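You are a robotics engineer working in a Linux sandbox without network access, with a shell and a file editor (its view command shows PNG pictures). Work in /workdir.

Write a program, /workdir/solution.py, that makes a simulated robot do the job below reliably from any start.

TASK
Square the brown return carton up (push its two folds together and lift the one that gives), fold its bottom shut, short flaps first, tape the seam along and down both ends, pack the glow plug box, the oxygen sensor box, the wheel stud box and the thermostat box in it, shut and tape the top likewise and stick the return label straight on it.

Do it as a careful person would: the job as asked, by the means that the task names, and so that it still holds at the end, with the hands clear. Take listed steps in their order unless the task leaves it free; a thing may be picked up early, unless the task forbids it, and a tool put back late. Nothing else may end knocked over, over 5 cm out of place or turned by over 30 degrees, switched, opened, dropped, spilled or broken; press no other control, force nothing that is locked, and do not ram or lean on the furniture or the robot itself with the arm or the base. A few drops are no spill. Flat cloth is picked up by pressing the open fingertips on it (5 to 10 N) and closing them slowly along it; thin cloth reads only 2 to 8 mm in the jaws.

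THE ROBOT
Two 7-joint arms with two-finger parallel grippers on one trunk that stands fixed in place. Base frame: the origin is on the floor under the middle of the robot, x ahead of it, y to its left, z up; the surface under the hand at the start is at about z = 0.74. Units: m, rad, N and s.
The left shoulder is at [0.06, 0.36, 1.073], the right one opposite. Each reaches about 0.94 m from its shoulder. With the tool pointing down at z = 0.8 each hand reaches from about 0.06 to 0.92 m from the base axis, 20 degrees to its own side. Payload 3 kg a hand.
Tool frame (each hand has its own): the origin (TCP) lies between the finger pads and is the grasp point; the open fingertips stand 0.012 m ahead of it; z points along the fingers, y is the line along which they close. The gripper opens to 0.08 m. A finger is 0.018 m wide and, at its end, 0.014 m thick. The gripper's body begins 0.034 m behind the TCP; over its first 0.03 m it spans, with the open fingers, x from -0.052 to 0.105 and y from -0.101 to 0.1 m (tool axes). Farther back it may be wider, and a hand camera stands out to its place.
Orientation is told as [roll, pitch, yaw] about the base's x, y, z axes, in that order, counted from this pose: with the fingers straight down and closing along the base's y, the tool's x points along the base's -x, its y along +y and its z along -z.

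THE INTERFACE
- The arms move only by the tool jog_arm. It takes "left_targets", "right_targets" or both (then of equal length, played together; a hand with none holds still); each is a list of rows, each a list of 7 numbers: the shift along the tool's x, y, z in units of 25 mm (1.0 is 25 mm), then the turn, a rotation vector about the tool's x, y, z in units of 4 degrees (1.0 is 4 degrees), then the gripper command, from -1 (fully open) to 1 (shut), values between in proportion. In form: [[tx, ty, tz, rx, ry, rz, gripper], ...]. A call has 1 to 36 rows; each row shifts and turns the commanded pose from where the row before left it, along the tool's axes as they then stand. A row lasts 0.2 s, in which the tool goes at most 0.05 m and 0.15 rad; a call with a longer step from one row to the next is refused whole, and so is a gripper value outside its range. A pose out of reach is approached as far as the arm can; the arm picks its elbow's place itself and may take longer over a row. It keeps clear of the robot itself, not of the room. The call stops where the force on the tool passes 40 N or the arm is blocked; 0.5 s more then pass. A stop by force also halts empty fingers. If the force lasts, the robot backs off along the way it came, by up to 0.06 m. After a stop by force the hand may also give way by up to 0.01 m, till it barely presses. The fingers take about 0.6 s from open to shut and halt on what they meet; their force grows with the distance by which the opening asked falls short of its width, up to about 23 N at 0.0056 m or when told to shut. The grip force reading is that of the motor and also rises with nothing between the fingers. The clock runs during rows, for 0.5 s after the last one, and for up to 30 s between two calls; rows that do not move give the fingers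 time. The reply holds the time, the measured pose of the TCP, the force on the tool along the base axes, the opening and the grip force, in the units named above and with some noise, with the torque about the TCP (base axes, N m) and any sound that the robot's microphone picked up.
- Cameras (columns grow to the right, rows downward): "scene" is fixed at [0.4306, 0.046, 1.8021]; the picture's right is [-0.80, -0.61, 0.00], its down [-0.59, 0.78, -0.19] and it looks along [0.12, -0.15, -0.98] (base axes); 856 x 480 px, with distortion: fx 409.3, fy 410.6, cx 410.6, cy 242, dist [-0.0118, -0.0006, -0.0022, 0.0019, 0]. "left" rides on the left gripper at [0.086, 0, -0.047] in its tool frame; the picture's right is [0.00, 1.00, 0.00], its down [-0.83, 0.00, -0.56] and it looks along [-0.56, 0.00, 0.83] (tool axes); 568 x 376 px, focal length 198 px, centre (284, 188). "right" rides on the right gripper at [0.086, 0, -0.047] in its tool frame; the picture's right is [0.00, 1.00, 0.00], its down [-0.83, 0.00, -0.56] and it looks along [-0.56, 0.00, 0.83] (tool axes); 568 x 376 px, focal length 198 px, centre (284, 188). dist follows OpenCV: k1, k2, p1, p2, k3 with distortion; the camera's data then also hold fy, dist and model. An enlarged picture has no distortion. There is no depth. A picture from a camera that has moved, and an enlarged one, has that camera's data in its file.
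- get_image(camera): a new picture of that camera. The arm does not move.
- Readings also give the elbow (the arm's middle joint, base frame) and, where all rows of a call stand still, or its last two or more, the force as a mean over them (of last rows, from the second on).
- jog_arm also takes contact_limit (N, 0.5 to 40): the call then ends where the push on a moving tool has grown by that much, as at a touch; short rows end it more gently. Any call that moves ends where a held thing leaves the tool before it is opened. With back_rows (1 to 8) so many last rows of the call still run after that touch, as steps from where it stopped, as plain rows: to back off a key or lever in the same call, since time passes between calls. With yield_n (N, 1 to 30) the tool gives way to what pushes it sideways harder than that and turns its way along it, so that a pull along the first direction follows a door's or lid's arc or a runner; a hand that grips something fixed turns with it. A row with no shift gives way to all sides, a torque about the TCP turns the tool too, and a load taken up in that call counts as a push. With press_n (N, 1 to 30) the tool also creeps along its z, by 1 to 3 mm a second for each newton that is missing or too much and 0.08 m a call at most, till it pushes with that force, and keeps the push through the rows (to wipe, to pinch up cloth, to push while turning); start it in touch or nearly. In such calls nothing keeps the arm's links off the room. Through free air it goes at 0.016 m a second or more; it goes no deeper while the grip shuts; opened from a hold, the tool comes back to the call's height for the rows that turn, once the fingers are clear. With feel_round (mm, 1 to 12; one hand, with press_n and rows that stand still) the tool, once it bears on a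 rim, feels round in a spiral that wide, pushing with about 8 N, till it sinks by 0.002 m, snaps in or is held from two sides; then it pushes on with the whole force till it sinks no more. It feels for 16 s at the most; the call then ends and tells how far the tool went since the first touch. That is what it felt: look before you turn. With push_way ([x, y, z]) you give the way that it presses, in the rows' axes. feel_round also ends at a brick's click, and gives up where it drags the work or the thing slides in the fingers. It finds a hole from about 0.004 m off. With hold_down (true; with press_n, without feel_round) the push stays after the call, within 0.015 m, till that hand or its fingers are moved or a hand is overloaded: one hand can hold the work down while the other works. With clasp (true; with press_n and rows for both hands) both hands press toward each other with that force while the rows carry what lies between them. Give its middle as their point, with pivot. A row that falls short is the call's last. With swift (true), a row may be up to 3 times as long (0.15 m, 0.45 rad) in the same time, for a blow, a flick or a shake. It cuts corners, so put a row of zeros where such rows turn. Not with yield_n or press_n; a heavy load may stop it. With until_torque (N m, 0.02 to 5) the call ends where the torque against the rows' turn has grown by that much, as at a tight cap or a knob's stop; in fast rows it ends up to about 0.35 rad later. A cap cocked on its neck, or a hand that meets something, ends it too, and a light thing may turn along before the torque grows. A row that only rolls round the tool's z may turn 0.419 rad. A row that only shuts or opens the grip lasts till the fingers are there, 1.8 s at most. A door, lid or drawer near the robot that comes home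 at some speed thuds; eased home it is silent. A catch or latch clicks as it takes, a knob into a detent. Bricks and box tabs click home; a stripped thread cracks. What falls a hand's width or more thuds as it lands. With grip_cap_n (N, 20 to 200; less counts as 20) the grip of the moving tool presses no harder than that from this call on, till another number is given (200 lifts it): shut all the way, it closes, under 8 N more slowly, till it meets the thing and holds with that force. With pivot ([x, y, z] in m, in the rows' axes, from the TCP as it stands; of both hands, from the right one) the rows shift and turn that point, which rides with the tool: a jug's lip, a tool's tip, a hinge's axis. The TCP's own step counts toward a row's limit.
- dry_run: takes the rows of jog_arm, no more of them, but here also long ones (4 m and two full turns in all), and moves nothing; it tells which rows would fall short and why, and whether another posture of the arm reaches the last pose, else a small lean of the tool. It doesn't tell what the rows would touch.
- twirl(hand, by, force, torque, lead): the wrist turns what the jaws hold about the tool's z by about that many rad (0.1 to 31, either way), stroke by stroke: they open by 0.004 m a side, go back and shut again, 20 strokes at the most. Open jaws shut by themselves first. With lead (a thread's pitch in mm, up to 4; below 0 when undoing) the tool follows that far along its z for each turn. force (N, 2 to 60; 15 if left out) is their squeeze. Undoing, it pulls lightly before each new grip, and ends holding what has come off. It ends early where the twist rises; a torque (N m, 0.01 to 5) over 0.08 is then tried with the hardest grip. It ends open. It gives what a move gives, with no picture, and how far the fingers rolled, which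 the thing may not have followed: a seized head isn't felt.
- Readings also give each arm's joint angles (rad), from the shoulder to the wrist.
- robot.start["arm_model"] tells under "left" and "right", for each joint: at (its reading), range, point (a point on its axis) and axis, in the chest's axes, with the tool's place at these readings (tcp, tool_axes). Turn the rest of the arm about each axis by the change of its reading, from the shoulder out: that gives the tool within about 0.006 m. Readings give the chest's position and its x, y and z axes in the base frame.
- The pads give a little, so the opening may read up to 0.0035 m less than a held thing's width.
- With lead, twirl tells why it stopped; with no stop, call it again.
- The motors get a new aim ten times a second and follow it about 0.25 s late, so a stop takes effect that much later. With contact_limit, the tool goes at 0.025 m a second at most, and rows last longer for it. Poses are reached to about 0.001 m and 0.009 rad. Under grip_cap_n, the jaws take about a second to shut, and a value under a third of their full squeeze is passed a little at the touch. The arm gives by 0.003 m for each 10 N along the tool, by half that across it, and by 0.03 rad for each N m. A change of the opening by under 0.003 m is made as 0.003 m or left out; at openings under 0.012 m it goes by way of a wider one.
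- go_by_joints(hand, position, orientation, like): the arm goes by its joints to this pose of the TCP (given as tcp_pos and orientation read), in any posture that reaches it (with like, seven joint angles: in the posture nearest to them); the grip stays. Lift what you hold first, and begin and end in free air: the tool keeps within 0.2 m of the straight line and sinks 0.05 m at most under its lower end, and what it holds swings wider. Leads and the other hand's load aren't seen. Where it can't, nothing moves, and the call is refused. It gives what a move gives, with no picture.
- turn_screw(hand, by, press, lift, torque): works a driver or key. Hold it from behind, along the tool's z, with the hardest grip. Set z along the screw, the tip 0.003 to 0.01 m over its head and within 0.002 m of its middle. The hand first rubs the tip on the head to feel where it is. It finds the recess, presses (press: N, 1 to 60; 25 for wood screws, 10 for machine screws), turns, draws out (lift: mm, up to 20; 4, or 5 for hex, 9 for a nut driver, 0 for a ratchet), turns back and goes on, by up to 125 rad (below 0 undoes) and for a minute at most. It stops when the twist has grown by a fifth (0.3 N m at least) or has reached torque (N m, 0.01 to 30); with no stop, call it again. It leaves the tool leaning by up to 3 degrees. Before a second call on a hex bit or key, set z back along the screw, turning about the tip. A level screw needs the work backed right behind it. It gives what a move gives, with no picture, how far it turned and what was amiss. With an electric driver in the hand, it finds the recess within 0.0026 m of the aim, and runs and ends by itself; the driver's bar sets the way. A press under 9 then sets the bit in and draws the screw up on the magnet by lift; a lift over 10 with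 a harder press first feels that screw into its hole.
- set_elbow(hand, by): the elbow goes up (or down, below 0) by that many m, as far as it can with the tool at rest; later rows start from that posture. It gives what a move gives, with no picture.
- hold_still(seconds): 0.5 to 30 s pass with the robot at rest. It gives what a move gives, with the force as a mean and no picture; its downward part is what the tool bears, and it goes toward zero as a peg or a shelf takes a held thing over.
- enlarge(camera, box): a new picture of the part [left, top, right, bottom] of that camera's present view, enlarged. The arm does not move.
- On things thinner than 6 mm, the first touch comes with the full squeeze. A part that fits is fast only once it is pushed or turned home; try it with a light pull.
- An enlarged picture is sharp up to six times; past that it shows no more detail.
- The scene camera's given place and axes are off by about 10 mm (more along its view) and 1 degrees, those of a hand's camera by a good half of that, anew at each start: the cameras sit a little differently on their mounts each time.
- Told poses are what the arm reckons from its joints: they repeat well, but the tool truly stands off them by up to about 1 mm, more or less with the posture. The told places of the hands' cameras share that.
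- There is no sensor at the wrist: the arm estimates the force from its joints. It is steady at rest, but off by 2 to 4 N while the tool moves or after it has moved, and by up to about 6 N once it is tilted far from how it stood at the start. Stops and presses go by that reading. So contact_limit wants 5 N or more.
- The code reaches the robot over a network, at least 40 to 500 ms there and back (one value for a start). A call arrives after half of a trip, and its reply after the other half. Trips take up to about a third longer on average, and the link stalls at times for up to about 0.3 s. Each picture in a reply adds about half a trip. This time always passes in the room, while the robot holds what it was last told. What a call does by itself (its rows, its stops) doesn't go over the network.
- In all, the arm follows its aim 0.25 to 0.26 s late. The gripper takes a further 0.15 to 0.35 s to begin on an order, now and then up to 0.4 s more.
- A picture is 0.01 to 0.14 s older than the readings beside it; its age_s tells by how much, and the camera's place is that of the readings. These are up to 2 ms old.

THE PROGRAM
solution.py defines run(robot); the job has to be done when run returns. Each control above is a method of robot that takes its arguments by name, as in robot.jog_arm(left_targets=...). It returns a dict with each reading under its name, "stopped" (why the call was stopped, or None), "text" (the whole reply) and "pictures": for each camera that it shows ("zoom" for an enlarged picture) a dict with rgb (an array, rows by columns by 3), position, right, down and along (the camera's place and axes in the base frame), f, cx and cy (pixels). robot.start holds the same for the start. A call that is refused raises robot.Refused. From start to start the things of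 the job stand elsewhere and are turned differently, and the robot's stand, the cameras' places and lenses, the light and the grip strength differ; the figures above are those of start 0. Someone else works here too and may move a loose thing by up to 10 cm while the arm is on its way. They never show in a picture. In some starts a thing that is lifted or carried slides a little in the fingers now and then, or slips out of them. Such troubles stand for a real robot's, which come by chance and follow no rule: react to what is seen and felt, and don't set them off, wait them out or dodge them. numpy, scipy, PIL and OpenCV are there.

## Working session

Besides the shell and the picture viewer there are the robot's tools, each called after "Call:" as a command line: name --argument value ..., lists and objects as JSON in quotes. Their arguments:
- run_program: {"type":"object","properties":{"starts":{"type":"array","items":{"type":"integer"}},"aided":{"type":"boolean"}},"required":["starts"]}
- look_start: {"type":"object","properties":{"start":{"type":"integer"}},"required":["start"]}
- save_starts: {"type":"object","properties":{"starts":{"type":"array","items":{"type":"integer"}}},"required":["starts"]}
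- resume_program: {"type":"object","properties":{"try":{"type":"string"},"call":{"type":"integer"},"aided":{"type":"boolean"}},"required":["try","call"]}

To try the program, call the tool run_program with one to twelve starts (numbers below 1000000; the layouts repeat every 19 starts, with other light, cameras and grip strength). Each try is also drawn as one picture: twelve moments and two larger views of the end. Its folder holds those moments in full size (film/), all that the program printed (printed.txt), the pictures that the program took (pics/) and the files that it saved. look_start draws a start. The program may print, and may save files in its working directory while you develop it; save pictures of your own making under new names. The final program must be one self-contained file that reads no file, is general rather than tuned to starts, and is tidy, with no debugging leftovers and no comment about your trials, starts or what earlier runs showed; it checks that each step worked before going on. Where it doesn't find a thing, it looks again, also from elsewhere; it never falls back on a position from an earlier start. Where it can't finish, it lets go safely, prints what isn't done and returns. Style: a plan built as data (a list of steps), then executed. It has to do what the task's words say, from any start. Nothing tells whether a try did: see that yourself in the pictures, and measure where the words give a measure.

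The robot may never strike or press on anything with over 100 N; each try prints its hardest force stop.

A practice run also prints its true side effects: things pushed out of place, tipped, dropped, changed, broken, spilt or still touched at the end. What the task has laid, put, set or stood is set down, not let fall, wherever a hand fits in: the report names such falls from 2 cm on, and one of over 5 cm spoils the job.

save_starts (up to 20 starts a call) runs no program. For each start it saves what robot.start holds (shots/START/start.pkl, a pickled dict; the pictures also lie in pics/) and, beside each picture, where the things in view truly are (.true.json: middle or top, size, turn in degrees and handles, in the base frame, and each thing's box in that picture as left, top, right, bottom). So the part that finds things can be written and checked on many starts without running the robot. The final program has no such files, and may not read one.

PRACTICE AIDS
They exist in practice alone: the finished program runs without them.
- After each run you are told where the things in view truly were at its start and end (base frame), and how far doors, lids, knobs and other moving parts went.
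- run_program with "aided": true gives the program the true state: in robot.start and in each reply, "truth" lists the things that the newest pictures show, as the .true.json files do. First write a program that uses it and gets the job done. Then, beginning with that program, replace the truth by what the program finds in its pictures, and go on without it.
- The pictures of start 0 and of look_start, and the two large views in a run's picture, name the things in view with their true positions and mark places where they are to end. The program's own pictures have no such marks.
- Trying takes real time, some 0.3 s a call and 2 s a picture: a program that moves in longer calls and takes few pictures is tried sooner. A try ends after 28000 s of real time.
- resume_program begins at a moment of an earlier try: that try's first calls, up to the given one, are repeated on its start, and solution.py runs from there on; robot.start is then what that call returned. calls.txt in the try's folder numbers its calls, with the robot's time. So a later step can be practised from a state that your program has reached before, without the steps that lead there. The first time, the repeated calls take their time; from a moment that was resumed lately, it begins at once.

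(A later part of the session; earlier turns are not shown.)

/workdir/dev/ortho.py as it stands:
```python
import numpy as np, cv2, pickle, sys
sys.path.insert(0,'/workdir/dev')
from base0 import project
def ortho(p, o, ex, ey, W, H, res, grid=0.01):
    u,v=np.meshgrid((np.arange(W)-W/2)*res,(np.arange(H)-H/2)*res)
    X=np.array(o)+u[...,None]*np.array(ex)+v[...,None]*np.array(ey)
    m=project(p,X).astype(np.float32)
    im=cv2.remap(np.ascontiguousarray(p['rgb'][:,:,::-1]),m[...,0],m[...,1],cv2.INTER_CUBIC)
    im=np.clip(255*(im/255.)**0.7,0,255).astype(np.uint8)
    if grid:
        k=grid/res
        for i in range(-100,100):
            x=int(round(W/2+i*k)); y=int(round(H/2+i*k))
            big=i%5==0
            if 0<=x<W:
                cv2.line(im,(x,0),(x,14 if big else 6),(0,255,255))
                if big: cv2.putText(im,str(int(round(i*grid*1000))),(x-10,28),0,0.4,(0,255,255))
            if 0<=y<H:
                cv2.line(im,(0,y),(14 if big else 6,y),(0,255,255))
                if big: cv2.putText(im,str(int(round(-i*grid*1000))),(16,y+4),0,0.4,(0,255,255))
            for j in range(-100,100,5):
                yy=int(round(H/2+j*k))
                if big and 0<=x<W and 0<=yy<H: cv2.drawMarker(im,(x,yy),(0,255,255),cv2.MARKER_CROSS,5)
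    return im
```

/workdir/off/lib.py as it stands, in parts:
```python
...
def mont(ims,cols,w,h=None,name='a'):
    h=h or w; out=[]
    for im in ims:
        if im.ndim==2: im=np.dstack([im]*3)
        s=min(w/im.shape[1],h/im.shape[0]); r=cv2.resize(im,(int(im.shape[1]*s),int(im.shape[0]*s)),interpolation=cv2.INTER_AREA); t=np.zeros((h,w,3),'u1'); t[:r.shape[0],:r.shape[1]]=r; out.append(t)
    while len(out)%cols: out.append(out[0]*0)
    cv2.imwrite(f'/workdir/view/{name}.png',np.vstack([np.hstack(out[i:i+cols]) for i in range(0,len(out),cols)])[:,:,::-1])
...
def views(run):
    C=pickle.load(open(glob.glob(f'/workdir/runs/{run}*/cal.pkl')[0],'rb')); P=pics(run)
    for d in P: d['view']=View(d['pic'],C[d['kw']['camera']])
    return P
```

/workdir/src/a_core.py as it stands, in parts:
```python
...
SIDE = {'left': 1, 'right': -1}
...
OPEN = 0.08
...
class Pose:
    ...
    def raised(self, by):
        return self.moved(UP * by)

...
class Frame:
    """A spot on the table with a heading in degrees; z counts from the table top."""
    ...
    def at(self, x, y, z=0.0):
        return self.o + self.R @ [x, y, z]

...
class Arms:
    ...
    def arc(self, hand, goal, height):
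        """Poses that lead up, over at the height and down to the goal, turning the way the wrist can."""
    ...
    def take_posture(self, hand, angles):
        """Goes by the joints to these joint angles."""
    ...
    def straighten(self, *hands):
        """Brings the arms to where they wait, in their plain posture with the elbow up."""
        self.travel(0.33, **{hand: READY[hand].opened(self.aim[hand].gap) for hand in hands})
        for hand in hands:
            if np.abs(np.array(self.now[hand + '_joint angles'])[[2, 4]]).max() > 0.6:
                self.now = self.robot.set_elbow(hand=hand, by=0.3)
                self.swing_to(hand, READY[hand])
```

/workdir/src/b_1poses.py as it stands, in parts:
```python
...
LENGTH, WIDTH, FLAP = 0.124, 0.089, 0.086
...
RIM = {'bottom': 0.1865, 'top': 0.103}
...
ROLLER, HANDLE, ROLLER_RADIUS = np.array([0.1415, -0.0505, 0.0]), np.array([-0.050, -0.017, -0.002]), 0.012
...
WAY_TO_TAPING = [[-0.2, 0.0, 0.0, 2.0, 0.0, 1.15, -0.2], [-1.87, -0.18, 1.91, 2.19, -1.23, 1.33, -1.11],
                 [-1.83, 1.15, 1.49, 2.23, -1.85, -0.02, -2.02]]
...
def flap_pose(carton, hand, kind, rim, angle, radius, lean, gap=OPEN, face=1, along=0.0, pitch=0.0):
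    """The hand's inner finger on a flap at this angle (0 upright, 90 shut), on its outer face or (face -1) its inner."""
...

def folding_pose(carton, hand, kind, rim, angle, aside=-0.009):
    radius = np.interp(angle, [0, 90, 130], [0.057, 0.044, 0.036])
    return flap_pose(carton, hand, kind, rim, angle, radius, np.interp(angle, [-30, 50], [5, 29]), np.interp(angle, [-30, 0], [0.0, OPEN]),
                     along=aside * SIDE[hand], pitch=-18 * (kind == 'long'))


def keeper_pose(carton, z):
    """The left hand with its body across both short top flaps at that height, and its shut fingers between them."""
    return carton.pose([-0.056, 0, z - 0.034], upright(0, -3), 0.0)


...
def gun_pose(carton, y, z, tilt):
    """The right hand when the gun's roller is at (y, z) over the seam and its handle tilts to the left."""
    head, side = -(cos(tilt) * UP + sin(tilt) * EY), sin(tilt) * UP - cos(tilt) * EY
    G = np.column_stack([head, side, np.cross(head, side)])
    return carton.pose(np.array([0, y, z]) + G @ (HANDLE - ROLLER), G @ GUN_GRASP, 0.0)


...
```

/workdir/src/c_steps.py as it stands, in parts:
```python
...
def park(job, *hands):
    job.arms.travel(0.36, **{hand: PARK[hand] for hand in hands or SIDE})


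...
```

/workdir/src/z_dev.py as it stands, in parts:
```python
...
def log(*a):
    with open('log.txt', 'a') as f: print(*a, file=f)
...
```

```bash
cd /workdir/src; python3 - <<'E'
s=open('b_1poses.py').read()
old=s[s.index("def folding_pose"):s.index("def keeper_pose")]
new='''def folding_pose(carton, hand, kind, rim, angle, aside=-0.009):
    radius = np.interp(angle, [0, 90, 130], [0.057, 0.044, 0.036])
    toward_robot = np.interp(carton.o[0], [0.57, 0.65], [0, 13]) * SIDE[hand] * (kind == 'long')
    return flap_pose(carton, hand, kind, rim, angle, radius, np.interp(angle, [-30, 50], [5, 29 + toward_robot]),
                     np.interp(angle, [-30, 0], [0.0, OPEN]), along=aside * SIDE[hand], pitch=-18 * (kind == 'long'))


'''
open('b_1poses.py','w').write(s.replace(old,new))
E
cat > t2.py <<'E'
import re
def dry(job, **ways):
    rows, _ = job.arms.rows(ways, 1.0, 2.0)
    try: r = job.robot._r.dry_run(**{h+'_targets': v for h, v in rows.items()})['text']
    except job.robot.Refused as e: return 'R'
    m = re.search(r'row (\d+)', r)
    return '.' if 'every row' in r else ('M' if 'meet' in r else '0123456789abcdefghijklmnop'[int(m.group(1))] if m else '?')
def script(job):
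    A, R = job.arms, job.robot
    XS, YS, YAWS = (0.51, 0.55, 0.6, 0.645), (-0.25, -0.21, -0.17, -0.13), (5, 10, 15, 20)
    A.straighten('left', 'right')
    for yaw in YAWS:
        for xs in XS:
            s = ''
            for ys in YS:
                C = Frame([xs, ys], yaw)
                f = lambda h, a: folding_pose(C, h, 'long', RIM['bottom'], a)
                s += dry(job, **{h: A.arc(h, f(h, -25).raised(0.06), 0.33)+[f(h, a) for a in (-25, 5, 50, 90)] for h in SIDE})
                f = lambda h, a: folding_pose(C, h, 'long', RIM['top'], a, {'left': 0.0, 'right': 0.04}[h])
                s += dry(job, **{h: A.arc(h, f(h, -54).raised(0.1), 0.25)+[f(h, a if h == 'left' else 90) for a in (-60, -25, 5, 50, 100)] for h in SIDE})+' '
            log('long', yaw, xs, s)
    park(job, 'left')
    for q in WAY_TO_TAPING: A.take_posture('right', q)
    for yaw in YAWS:
        for xs in XS:
            s = ''
            for ys in YS:
                for rim in RIM.values():
                    top_, wall = rim+ROLLER_RADIUS, LENGTH+ROLLER_RADIUS
                    W = [(-0.20,0.24,-30),(-wall-0.03,rim+0.02,-50),(-wall,rim-0.042,-50),(-wall,rim,-50),(-wall,top_,-25),(-0.117,top_,10),(0.117,top_,10),(wall,top_,40),(wall,rim,70),(wall,rim-0.045,70),(wall+0.12,rim-0.02,70)]
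                    s += dry(job, right=[gun_pose(Frame([xs, ys], yaw), *w) for w in W])
                s += ' '
            log('tape', yaw, xs, s)
E
./B t2.py
```

```text
(no output)
```

Call:
run_program --starts '[46]' --aided true

```text
start 46: the program ran to its end; ended at 90 s after 264 calls; force stops 0; side effects: none; picture: runs/070_start46/film.png
truly, at the start (base frame, m): brown return carton middle [0.742, -0.166, 0.742], turned -93.0 degrees; glow plug box middle [0.603, 0.112, 0.754], turned -115.0 degrees; brown return carton inside top [0.698, -0.164, 0.828], turned -93.0 degrees; oxygen sensor box middle [0.635, 0.235, 0.762], turned -16.0 degrees; wheel stud box middle [0.738, 0.109, 0.76], turned 43.0 degrees; thermostat box middle [0.726, 0.011, 0.765], turned -116.0 degrees; return label middle [0.874, 0.045, 0.815], turned -105.0 degrees; brown return carton back bottom flap middle [0.64, -0.331, 0.752], turned to 0.0 degrees (shut 90.0, open 0.0); brown return carton front bottom flap middle [0.649, -0.161, 0.742], turned to 0.0 degrees (shut 90.0, open 0.0); brown return carton left bottom flap middle [0.654, -0.126, 0.749], turned to 0.0 degrees (shut 90.0, open 0.0); brown return carton back wall middle [0.734, -0.336, 0.752], turned to 178.0 degrees (shut 90.0, open 0.0)
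truly, at the end (base frame, m): brown return carton middle [0.742, -0.166, 0.742], turned -93.0 degrees; glow plug box middle [0.603, 0.112, 0.754], turned -115.0 degrees; brown return carton inside top [0.698, -0.164, 0.828], turned -93.0 degrees; oxygen sensor box middle [0.635, 0.235, 0.762], turned -16.0 degrees; wheel stud box middle [0.738, 0.109, 0.76], turned 43.0 degrees; thermostat box middle [0.726, 0.011, 0.765], turned -116.0 degrees; return label middle [0.874, 0.045, 0.815], turned -105.0 degrees; red tape gun middle [0.757, -0.531, 0.769], turned 12.0 degrees; brown return carton back bottom flap middle [0.64, -0.331, 0.752], turned to 0.0 degrees (shut 90.0, open 0.0); brown return carton back wall middle [0.734, -0.336, 0.752], turned to 178.0 degrees (shut 90.0, open 0.0); brown return carton back top flap middle [0.827, -0.341, 0.752], turned to 0.0 degrees (shut 90.0, open 0.0)
truly, parts that move: brown return carton back bottom flap turns from 90 (shut) to 0 (open) degrees: 0 at the start, 0 to 0 on the way, 0 at the end; brown return carton front bottom flap turns from 90 (shut) to 0 (open) degrees: 0 at the start, 0 to 0 on the way, 0 at the end; brown return carton left bottom flap turns from 90 (shut) to 0 (open) degrees: 0 at the start, 0 to 0 on the way, 0 at the end; brown return carton back wall turns from 90 (shut) to 0 (open) degrees: 178 at the start, 178 to 178 on the way, 178 at the end; brown return carton back top flap turns from 90 (shut) to 0 (open) degrees: 0 at the start, 0 to 0 on the way, 0 at the end
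```

```bash
cd /workdir; dev/L | paste - - - - | cut -c1-200
```

```text
long 5 0.51 .. .. .. .. 	long 5 0.55 .. .. .. .. 	long 5 0.6 .. .. .. .. 	long 5 0.645 .. .. .. .. 
long 10 0.51 .. .. .. .. 	long 10 0.55 .. .. .. .. 	long 10 0.6 .. .. .. .. 	long 10 0.645 M. .. .. .5 
long 15 0.51 .. .. .. .. 	long 15 0.55 .. .. .. .. 	long 15 0.6 M. .. .. .. 	long 15 0.645 MM .M M5 55 
long 20 0.51 .. .. .. .. 	long 20 0.55 M. .. .. .. 	long 20 0.6 MM M. M. .. 	long 20 0.645 MM MM MM M5 
tape 5 0.51 .. .. .. .. 	tape 5 0.55 .. .. .. .3 	tape 5 0.6 .. .. .. .3 	tape 5 0.645 .. .. .. .3 
tape 10 0.51 .. .. .. .. 	tape 10 0.55 .. .. .. .. 	tape 10 0.6 .. .. .. .. 	tape 10 0.645 .. .. .. .. 
tape 15 0.51 .. .. M. M. 	tape 15 0.55 .. .. .. .. 	tape 15 0.6 .. .. .. .. 	tape 15 0.645 76 .. .. .. 
tape 20 0.51 7. .. M. M. 	tape 20 0.55 76 .. .. M. 	tape 20 0.6 76 7. .. .. 	tape 20 0.645 76 76 .. .. 
END 8	offset 256 (070_start46)		
```

```bash
cd /workdir; cd off; cat > v4.py <<'E'
from lib import *
from ortho import ortho
ims=[]
for s,tag in ((38,'red tape gun'),(41,'red tape gun'),(38,'hover red tape gun'),(41,'hover red tape gun')):
    P=views(f'069_start{s}'); T=P[-1]['all']
    for d in P:
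        if d['tag']==tag:
            v=d['view']; f=Frame(T['red tape gun']['centre'],T['red tape gun']['yaw']); p=dict(d['pic'],position=v.eye,right=v.R[:,0],down=v.R[:,1],along=v.R[:,2])
            ims.append(ortho(p,f.at(0,0,0.04),f.R[:,0],-f.R[:,1],700,350,0.0005)[:,:,::-1])
print(T['red tape gun'])
mont(ims,2,700,350)
E
python3 v4.py
```

```text
{'name': 'red tape gun', 'centre': [0.681, -0.662, 0.769], 'size': [0.307, 0.125, 0.058], 'yaw': 28.0, 'tilt': 0, 'foot_top_z': [0.74, 0.798], 'handles': [[0.607, -0.721, 0.769]]}
```

View /workdir/view/a.png

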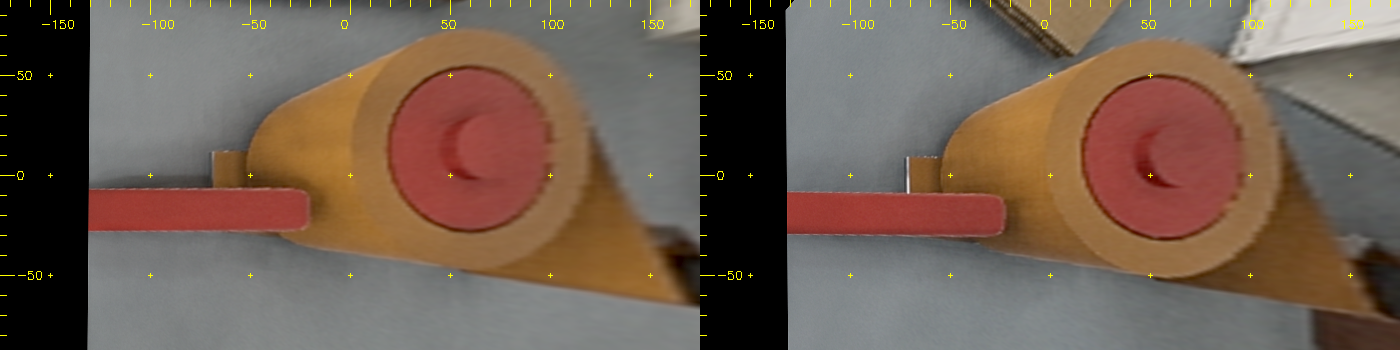

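```bash
cd /workdir/off; sed -i "s/for s,tag in .*/for s,tag in ((39,'red tape gun'),(44,'red tape gun')):/; s/f.at(0,0,0.04)/f.at(0,0,0.05)/" v4.py; python3 v4.py
```

```text
{'name': 'red tape gun', 'centre': [0.464, -0.588, 0.769], 'size': [0.307, 0.125, 0.058], 'yaw': 5.0, 'tilt': 0, 'foot_top_z': [0.74, 0.798], 'handles': [[0.372, -0.613, 0.769]]}
```

View /workdir/view/a.png

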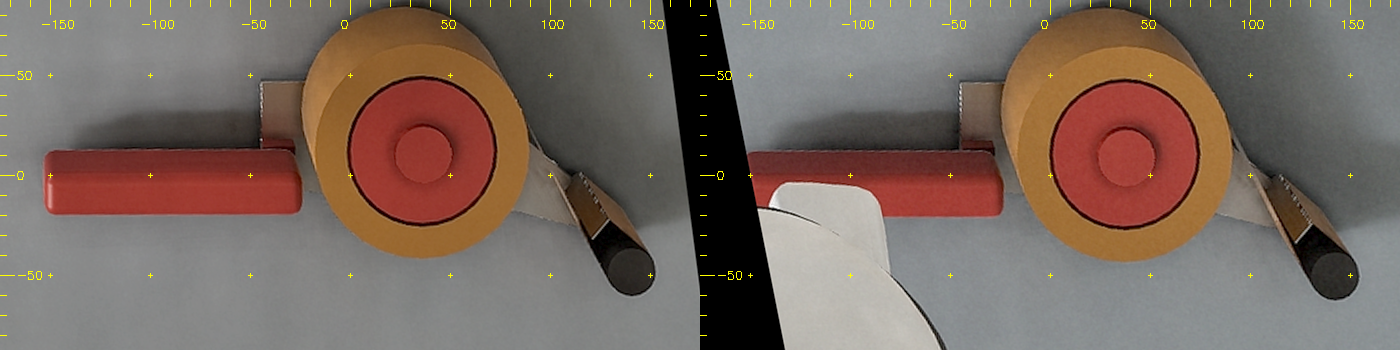

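```bash
cd /workdir; ls; wc -l src/*.py
```

```text
dev
off
pics
runs
shots
solution.py
src
start0
view
  250 src/a_core.py
  140 src/b_1poses.py
   44 src/b_2room.py
   69 src/b_3sight.py
  283 src/c_steps.py
   32 src/t1.py
   33 src/t2.py
   19 src/t3.py
   73 src/z_dev.py
  943 total
```

```bash
cd /workdir/src; cat a_core.py b_1poses.py
```

```text
from collections import namedtuple

import cv2
import numpy as np
from scipy.optimize import least_squares, minimize
from scipy.spatial.transform import Rotation

# ---------------------------------------------------------------- geometry

D = np.pi / 180
TABLE = 0.74
EX, EY, UP = np.eye(3)
DOWN = np.diag([-1.0, 1.0, -1.0])
SIDE = {'left': 1, 'right': -1}
TIP = 0.012
OPEN = 0.08


class Trouble(Exception):
    """A step could not be done."""


def turn(vector):
    return Rotation.from_rotvec(vector).as_matrix()


def rotvec(matrix):
    return Rotation.from_matrix(matrix).as_rotvec()


def axes(z, y):
    """The tool axes with the fingers along z, closing as nearly along y as they can."""
    z = np.array(z, float) / np.linalg.norm(z)
    y = y - z * (y @ z)
    y = y / np.linalg.norm(y)
    return np.column_stack([np.cross(y, z), y, z])


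def upright(yaw=0.0, pitch=0.0):
    """A hand that points down, turned by yaw; a positive pitch raises its camera. In degrees."""
    return turn(UP * yaw * D) @ turn(EY * pitch * D) @ DOWN


def wrap(angle, period=360.0):
    return (angle + period / 2) % period - period / 2


class Pose:
    """A place and axes of the TCP, with the opening that is wanted there (None keeps it)."""

    def __init__(self, p, R, gap=None):
        self.p, self.R, self.gap = np.array(p, float), R, gap

    def moved(self, by):
        return Pose(self.p + by, self.R, self.gap)

    def raised(self, by):
        return self.moved(UP * by)

    def at_height(self, z):
        return self.raised(TABLE + z - self.p[2])

    def opened(self, gap):
        return Pose(self.p, self.R, gap)


class Frame:
    """A spot on the table with a heading in degrees; z counts from the table top."""

    def __init__(self, xy, yaw):
        self.o, self.yaw, self.R = np.array([xy[0], xy[1], TABLE]), yaw, turn(UP * yaw * D)

    def at(self, x, y, z=0.0):
        return self.o + self.R @ [x, y, z]

    def local(self, points):
        return (points - self.o) @ self.R

    def shifted(self, x, y, yaw=0.0):
        return Frame(self.at(x, y), self.yaw + yaw)

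    def toward(self, other, share):
        return Frame(self.o + (other.o - self.o) * share, self.yaw + wrap(other.yaw - self.yaw) * share)

    def pose(self, p, R, gap=None):
        return Pose(self.at(*p), self.R @ R, gap)

    def tips(self, p, R, gap=None):
        """The pose that has the middle of the fingertips at p."""
        return self.pose(np.array(p) - R[:, 2] * TIP, R, gap)


# ---------------------------------------------------------------- the arms

SHOULDER = {hand: np.array([0.06, 0.36 * side, 1.073]) for hand, side in SIDE.items()}
READY = {hand: Pose([0.54, 0.44 * side, 1.08], upright(), OPEN) for hand, side in SIDE.items()}
PARK = {hand: Pose([0.31, 0.54 * side, 1.09], upright(), OPEN) for hand, side in SIDE.items()}


def bearing(hand, p):
    """The direction of p from the shoulder, in degrees."""
    d = p - SHOULDER[hand]
    return np.arctan2(d[1], d[0]) / D


def lean_and_yaw(hand, pose):
    """A pose's lean off straight down, and its yaw within the turn that the wrist has."""
    lean = np.cross(-UP, pose.R[:, 2])
    lean *= np.arccos(np.clip(-pose.R[2, 2], -1, 1)) / (np.linalg.norm(lean) + 1e-12)
    flat = turn(-lean) @ pose.R @ DOWN
    middle = bearing(hand, pose.p) - 45 * SIDE[hand]
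    return lean, middle + wrap(np.arctan2(flat[1, 0], flat[0, 0]) / D - middle)


def wrist_room(hand, pose):
    """About how many degrees the last joint is from its stops at this pose."""
    return 164 - abs(lean_and_yaw(hand, pose)[1] - bearing(hand, pose.p) + 45 * SIDE[hand])


def reach_room(hand, pose):
    """About how far the pose is inside the arm's reach."""
    d = pose.p - pose.R[:, 2] * 0.207 - SHOULDER[hand]
    along = d @ pose.R[:, 2]
    return 0.719 - np.hypot(along, np.sqrt(max(0.0, d @ d - along ** 2)) - 0.088)


class Arms:
    """Moves the hands through poses and keeps track of what they were last told."""

    def __init__(self, robot):
        self.robot, self.model = robot, robot.start['arm_model']
        self.now = robot.hold_still(seconds=0.5)
        self.aim = {hand: self.pose(hand).opened(0.0 if self.now[hand + '_gripper_force'] > 5 else self.gap(hand)) for hand in SIDE}
        self.heard = ''

    def pose(self, hand):
        return Pose(self.now[hand + '_tcp_pos'], Rotation.from_euler('xyz', self.now[hand + '_orientation']).as_matrix() @ DOWN)

    def force(self, hand):
        return np.array(self.now[hand + '_wrist_force'])

    def gap(self, hand):
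        return self.now[hand + '_finger_gap']

    def wait(self, seconds):
        self.now = self.robot.hold_still(seconds=seconds)

    def resync(self):
        self.aim = {hand: self.pose(hand).opened(self.aim[hand].gap) for hand in SIDE}

    def rows(self, ways, step, swing):
        """The rows that take the hands through their ways together, and the aims at the end."""
        rows, aims = {hand: [] for hand in ways}, {hand: self.aim[hand] for hand in ways}
        for goals in zip(*ways.values()):
            legs = {hand: (goal.p - aims[hand].p, rotvec(aims[hand].R.T @ goal.R)) for hand, goal in zip(ways, goals)}
            count = max(1, *(int(np.ceil(max(np.linalg.norm(d) / step, np.linalg.norm(r) / swing))) for d, r in legs.values()))
            for hand, goal in zip(ways, goals):
                (d, r), start = legs[hand], aims[hand]
                gap = start.gap if goal.gap is None else goal.gap
                for k in range(count):
                    shift = (start.R @ turn(r * k / count)).T @ d / count
                    rows[hand].append([*map(float, shift / 0.025), *map(float, r / count / (4 * D)), float(np.clip(1 - gap / 0.04, -1, 1))])
                aims[hand] = goal.opened(gap)
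        return rows, aims

    def reaches(self, **ways):
        rows, _ = self.rows(ways, 1.0, 2.0)
        try:
            return 'every row is in reach' in self.robot.dry_run(**{hand + '_targets': r for hand, r in rows.items()})['text']
        except self.robot.Refused:
            return False

    def move(self, left=None, right=None, step=0.035, swing=0.12, must=True, **options):
        """Goes through the poses; tells whether it got there, or with must raises where it did not."""
        ways = {hand: way if isinstance(way, list) else [way] for hand, way in (('left', left), ('right', right)) if way}
        rows, aims = self.rows(ways, step, swing)
        self.heard = ''
        for first in range(0, len(next(iter(rows.values()))), 36):
            self.now = self.robot.jog_arm(**{hand + '_targets': r[first:first + 36] for hand, r in rows.items()}, **options)
            lines = self.now['text'].split('\n')
            self.heard += ' '.join(line[6:] for line in lines if line.startswith('heard:'))
            why = self.now['stopped'] or next((line for line in lines if 'out of reach' in line), None)
            if why:
                for hand, r in rows.items():
                    self.aim[hand] = self.aim[hand].opened((1 - r[min(first + 35, len(r) - 1)][6]) * 0.04)
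                self.resync()
                if must:
                    raise Trouble('a move was cut short: ' + why)
                return False
        self.aim.update(aims)
        return True

    def arc(self, hand, goal, height):
        """Poses that lead up, over at the height and down to the goal, turning the way the wrist can."""
        start = self.aim[hand]
        top = max(TABLE + height, min(start.p[2], goal.p[2]))
        ends = [pose.raised(max(0.0, top - pose.p[2])) for pose in (start, goal)]
        (lean0, yaw0), (lean1, yaw1) = (lean_and_yaw(hand, pose) for pose in ends)
        way = [ends[0].opened(None)]
        for k in np.linspace(0, 1, 5)[1:]:
            R = turn(lean0 + (lean1 - lean0) * k) @ upright(yaw0 + (yaw1 - yaw0) * k)
            way.append(Pose(ends[0].p + (ends[1].p - ends[0].p) * k, R, goal.gap))
        return way + [goal]

    def swing_to(self, hand, goal, like=None):
        """Goes by the joints, into the given posture or else into one with the elbow up."""
        if like is None:
            side, heading = -SIDE[hand], bearing(hand, goal.p)
            like = [side * heading * D, 0.3, 0.0, 2.0, 0.0, 0.85, side * (heading - lean_and_yaw(hand, goal)[1]) * D]
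        angles = Rotation.from_matrix(goal.R @ DOWN).as_euler('xyz')
        where = dict(hand=hand, position=goal.p.tolist(), orientation=angles.tolist())
        try:
            self.now = self.robot.go_by_joints(**where, like=list(map(float, like)))
        except self.robot.Refused:
            self.now = self.robot.go_by_joints(**where)
        if self.now['stopped']:
            self.resync()
            raise Trouble('a swing was cut short: ' + self.now['stopped'])
        self.aim[hand] = goal.opened(self.aim[hand].gap)

    def take_posture(self, hand, angles):
        """Goes by the joints to these joint angles."""
        model, R, t = self.model[hand], np.eye(3), np.zeros(3)
        for axis, point, zero, angle in zip(model['axis'], model['point'], model['at'], angles):
            axis, point = R @ axis, R @ point + t
            Q = turn(axis / np.linalg.norm(axis) * (angle - zero))
            R, t = Q @ R, Q @ (t - point) + point
        _, y, z = np.array(model['tool_axes'])
        self.swing_to(hand, Pose(R @ model['tcp'] + t + self.now['chest position'], R @ axes(z, y)), angles)

    def travel(self, height, left=None, right=None, step=0.045):
        """Takes one hand or both to their goals, crossing at no less than the height."""
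        ways = {hand: self.arc(hand, goal, height) for hand, goal in (('left', left), ('right', right)) if goal}
        if self.reaches(**ways):
            return self.move(**ways, step=step, swing=0.14)
        for hand, way in ways.items():
            if self.reaches(**{hand: way}):
                self.move(**{hand: way}, step=step, swing=0.14)
            else:
                self.move(**{hand: way[0].raised(0.05)}, step=step, must=False)
                self.swing_to(hand, way[-2].raised(0.05))
                self.move(**{hand: way[-2:]}, step=step)

    def straighten(self, *hands):
        """Brings the arms to where they wait, in their plain posture with the elbow up."""
        self.travel(0.33, **{hand: READY[hand].opened(self.aim[hand].gap) for hand in hands})
        for hand in hands:
            if np.abs(np.array(self.now[hand + '_joint angles'])[[2, 4]]).max() > 0.6:
                self.now = self.robot.set_elbow(hand=hand, by=0.3)
                self.swing_to(hand, READY[hand])
# ---------------------------------------------------------------- the things and the hand poses for them

LENGTH, WIDTH, FLAP = 0.124, 0.089, 0.086
MIDDLE_TO_FLAP_END, MIDDLE_TO_SHUT = 0.136, 0.052
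RIM = {'bottom': 0.1865, 'top': 0.103}
FLOOR = 0.004
SHIFT = 0.10
BOXES = {'glow plug box': (0.100, 0.042, 0.028), 'oxygen sensor box': (0.090, 0.050, 0.045),
         'wheel stud box': (0.050, 0.060, 0.040), 'thermostat box': (0.056, 0.056, 0.050)}
Berth = namedtuple('Berth', 'pitch off_centre x y roll')
BERTHS = {'glow plug box': Berth(22, 0.0, 0.008, 0.061, 30), 'oxygen sensor box': Berth(9, 0.0, -0.006, -0.062, -25),
          'wheel stud box': Berth(12, 0.014, -0.009, 0.003, 0), 'thermostat box': Berth(22, -0.016, 0.029, 0.003, 0)}
ROLLER, HANDLE, ROLLER_RADIUS = np.array([0.1415, -0.0505, 0.0]), np.array([-0.050, -0.017, -0.002]), 0.012
SHOWINGS = [dict(left=(0.66, 0.12, 0.2), right=(0.52, -0.38, 0.2)), dict(left=(0.52, 0.08, 0.2), right=(0.66, -0.38, 0.2)),
            dict(left=(0.66, 0.1, 0.4), right=(0.66, -0.35, 0.4))]
GUN_GRASP = upright(0, -20)
WAY_TO_TAPING = [[-0.2, 0.0, 0.0, 2.0, 0.0, 1.15, -0.2], [-1.87, -0.18, 1.91, 2.19, -1.23, 1.33, -1.11],
                 [-1.83, 1.15, 1.49, 2.23, -1.85, -0.02, -2.02]]


def sin(degrees):
    return np.sin(degrees * D)


def cos(degrees):
    return np.cos(degrees * D)


def edge_pose(blank, hand, y, z, lean):
    """Shut fingers across the blank's length, their inner edge at (y, z), leaning outward."""
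    R = upright(-90 * SIDE[hand], -lean)
    return blank.tips(np.array([0, y, z]) + R[:, 0] * 0.009, R, 0.0)


def squaring_poses(blank, angle, squeeze=0.0, below=0.008):
    """Both hands at the folds when the end walls have risen by the angle."""
    shift = -SHIFT * np.clip((angle - 20) / 60, 0, 1)
    lean = 8
    z = 0.018 * sin(lean) + 0.0015
    block = np.array([0.040 * cos(lean) - 0.058 * sin(lean), z + 0.058 * cos(lean) + 0.040 * sin(lean)])
    give = max(0, block[0] + 0.004 / sin(angle) - (block[1] - 0.004) / np.tan(angle * D)) if angle > 30 else 0
    left = edge_pose(blank, 'left', 0.121 + give - squeeze + shift, z, lean)
    right = edge_pose(blank, 'right', -0.122 - 0.17 * cos(angle) - 0.002 * sin(angle) + squeeze + shift,
                      0.004 + 0.17 * sin(angle) - below, np.interp(angle, [70, 95], [0, 10]))
    return left, right


def hook_pose(blank, angle, press):
    """The right hand on the risen fold: fingertips on the end wall, the gripper's body on the top wall."""
    lean = min(angle - 105, 20)
    rise = min(0.058 * cos(lean) - 0.022 * sin(lean), 0.058 * cos(lean) - 0.043 * sin(lean))
    z = 0.008 + 0.17 * sin(angle) - rise - press
    return edge_pose(blank, 'right', -0.12 - 0.004 / sin(angle) - (z - 0.004) / np.tan(angle * D) - SHIFT, z, -lean)


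def clasp_pose(hand, off):
    """Fingertips on an end wall of the standing carton, or off it by so much, from the carton's middle."""
    side, lean = SIDE[hand], 86
    R = turn(EY * -35 * D) @ axes([0, -side * sin(lean), -cos(lean)], side * EX)
    return Pose([-0.055, side * (LENGTH + off), 0.015] - R[:, 2] * TIP, R, 0.03)


def pinch_pose(gap, back=0.0):
    """The left hand on the left short flap of the lying carton, or back from it by so much, from the carton's middle."""
    return Pose([-0.125 - back, LENGTH - 0.002, 0.012], upright(180, 70), gap)


def rolled_pose(carton, middle, roll, pose):
    """Where a pose on the carton gets to when the carton's middle is at that height and it has rolled away from the robot."""
    R = turn(EY * roll * D)
    return carton.pose(UP * middle + R @ pose.p, R @ pose.R, pose.gap)


def flap_pose(carton, hand, kind, rim, angle, radius, lean, gap=OPEN, face=1, along=0.0, pitch=0.0):
    """The hand's inner finger on a flap at this angle (0 upright, 90 shut), on its outer face or (face -1) its inner."""
    side = SIDE[hand]
    out = side * EY if kind == 'short' else -side * EX
    hinge = out * (LENGTH - 0.002) + UP * (rim - 0.0035) if kind == 'short' else out * (WIDTH - 0.002) + UP * rim + EY * along
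    up, normal = UP * cos(angle) - out * sin(angle), face * (out * cos(angle) + UP * sin(angle))
    across = out * cos(lean) - UP * sin(lean)
    R = axes(-UP * cos(lean) - out * sin(lean), across * (side if kind == 'short' else -1)) @ turn(EY * pitch * D)
    finger = hinge + up * radius + normal * (0.002 + 0.007 * abs(normal @ across) + 0.009 * abs(normal @ R[:, 0]))
    overhang = (FLAP - radius) * max(0.0, sin(-angle - lean)) * (face > 0)
    return carton.tips(finger + across * (gap / 2 + 0.007 + overhang), R, gap)


def folding_pose(carton, hand, kind, rim, angle, aside=-0.009):
    radius = np.interp(angle, [0, 90, 130], [0.057, 0.044, 0.036])
    toward_robot = np.interp(carton.o[0], [0.57, 0.65], [0, 13]) * SIDE[hand] * (kind == 'long')
    return flap_pose(carton, hand, kind, rim, angle, radius, np.interp(angle, [-30, 50], [5, 29 + toward_robot]),
                     np.interp(angle, [-30, 0], [0.0, OPEN]), along=aside * SIDE[hand], pitch=-18 * (kind == 'long'))


def keeper_pose(carton, z):
    """The left hand with its body across both short top flaps at that height, and its shut fingers between them."""
    return carton.pose([-0.056, 0, z - 0.034], upright(0, -3), 0.0)


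def splay_pose(carton, hand, kind, angle):
    return flap_pose(carton, hand, kind, RIM['top'], angle, 0.062, np.interp(angle, [-50, 0], [0, 12]),
                     np.interp(angle, [-60, -20], [0.036, OPEN]), face=-1, along=-0.009 * SIDE[hand], pitch=-18 * (kind == 'long'))


def seam_pose(carton, z, y=0.06, lean=25):
    """The open left hand with one fingertip on each long flap, leaning to the left."""
    return carton.tips([0, y, z + 0.009 * sin(lean)], upright(-90, -lean), OPEN)


def gun_pose(carton, y, z, tilt):
    """The right hand when the gun's roller is at (y, z) over the seam and its handle tilts to the left."""
    head, side = -(cos(tilt) * UP + sin(tilt) * EY), sin(tilt) * UP - cos(tilt) * EY
    G = np.column_stack([head, side, np.cross(head, side)])
    return carton.pose(np.array([0, y, z]) + G @ (HANDLE - ROLLER), G @ GUN_GRASP, 0.0)


def box_grasps(name, box, pitch, off_centre):
    """The ways to take a box from above, with the opening to come in with."""
    length, width, height = BOXES[name]
    return [box.shifted(0, 0, yaw).pose([-off_centre, 0, height - 0.001], upright(0, pitch), min(OPEN, across + 0.024))
            for yaw, across in ((0, width), (90, length), (180, width), (270, length)) if across < 0.07]


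def inside_pose(carton, x, y, z, pitch, roll=0.0, gap=None):
    """The left hand in the open carton, its camera on the far side; a positive roll raises its left end."""
    return carton.pose([x, y, z], turn(EX * roll * D) @ upright(180, pitch), gap)


def label_pose(label, x, z, gap, tilt=40):
    """Fingers that close in the upright plane of the label's length, their tips at (x, z)."""
    return label.tips([x, 0, z], axes([cos(tilt), 0, -sin(tilt)], UP), gap)


def showing_pose(hand, eye, x, y, height):
    """Shut fingers held side-on to a camera, at that height on its line of sight to a spot of the table."""
    spot = np.array([x, y, TABLE])
    sight = axes(spot - eye, -SIDE[hand] * EY)
    fingers = sight[:, 2] * cos(65) + sight[:, 1] * sin(65)
    return Pose(spot + sight[:, 2] * height / sight[2, 2], axes(fingers, sight[:, 0]), 0.0)
```

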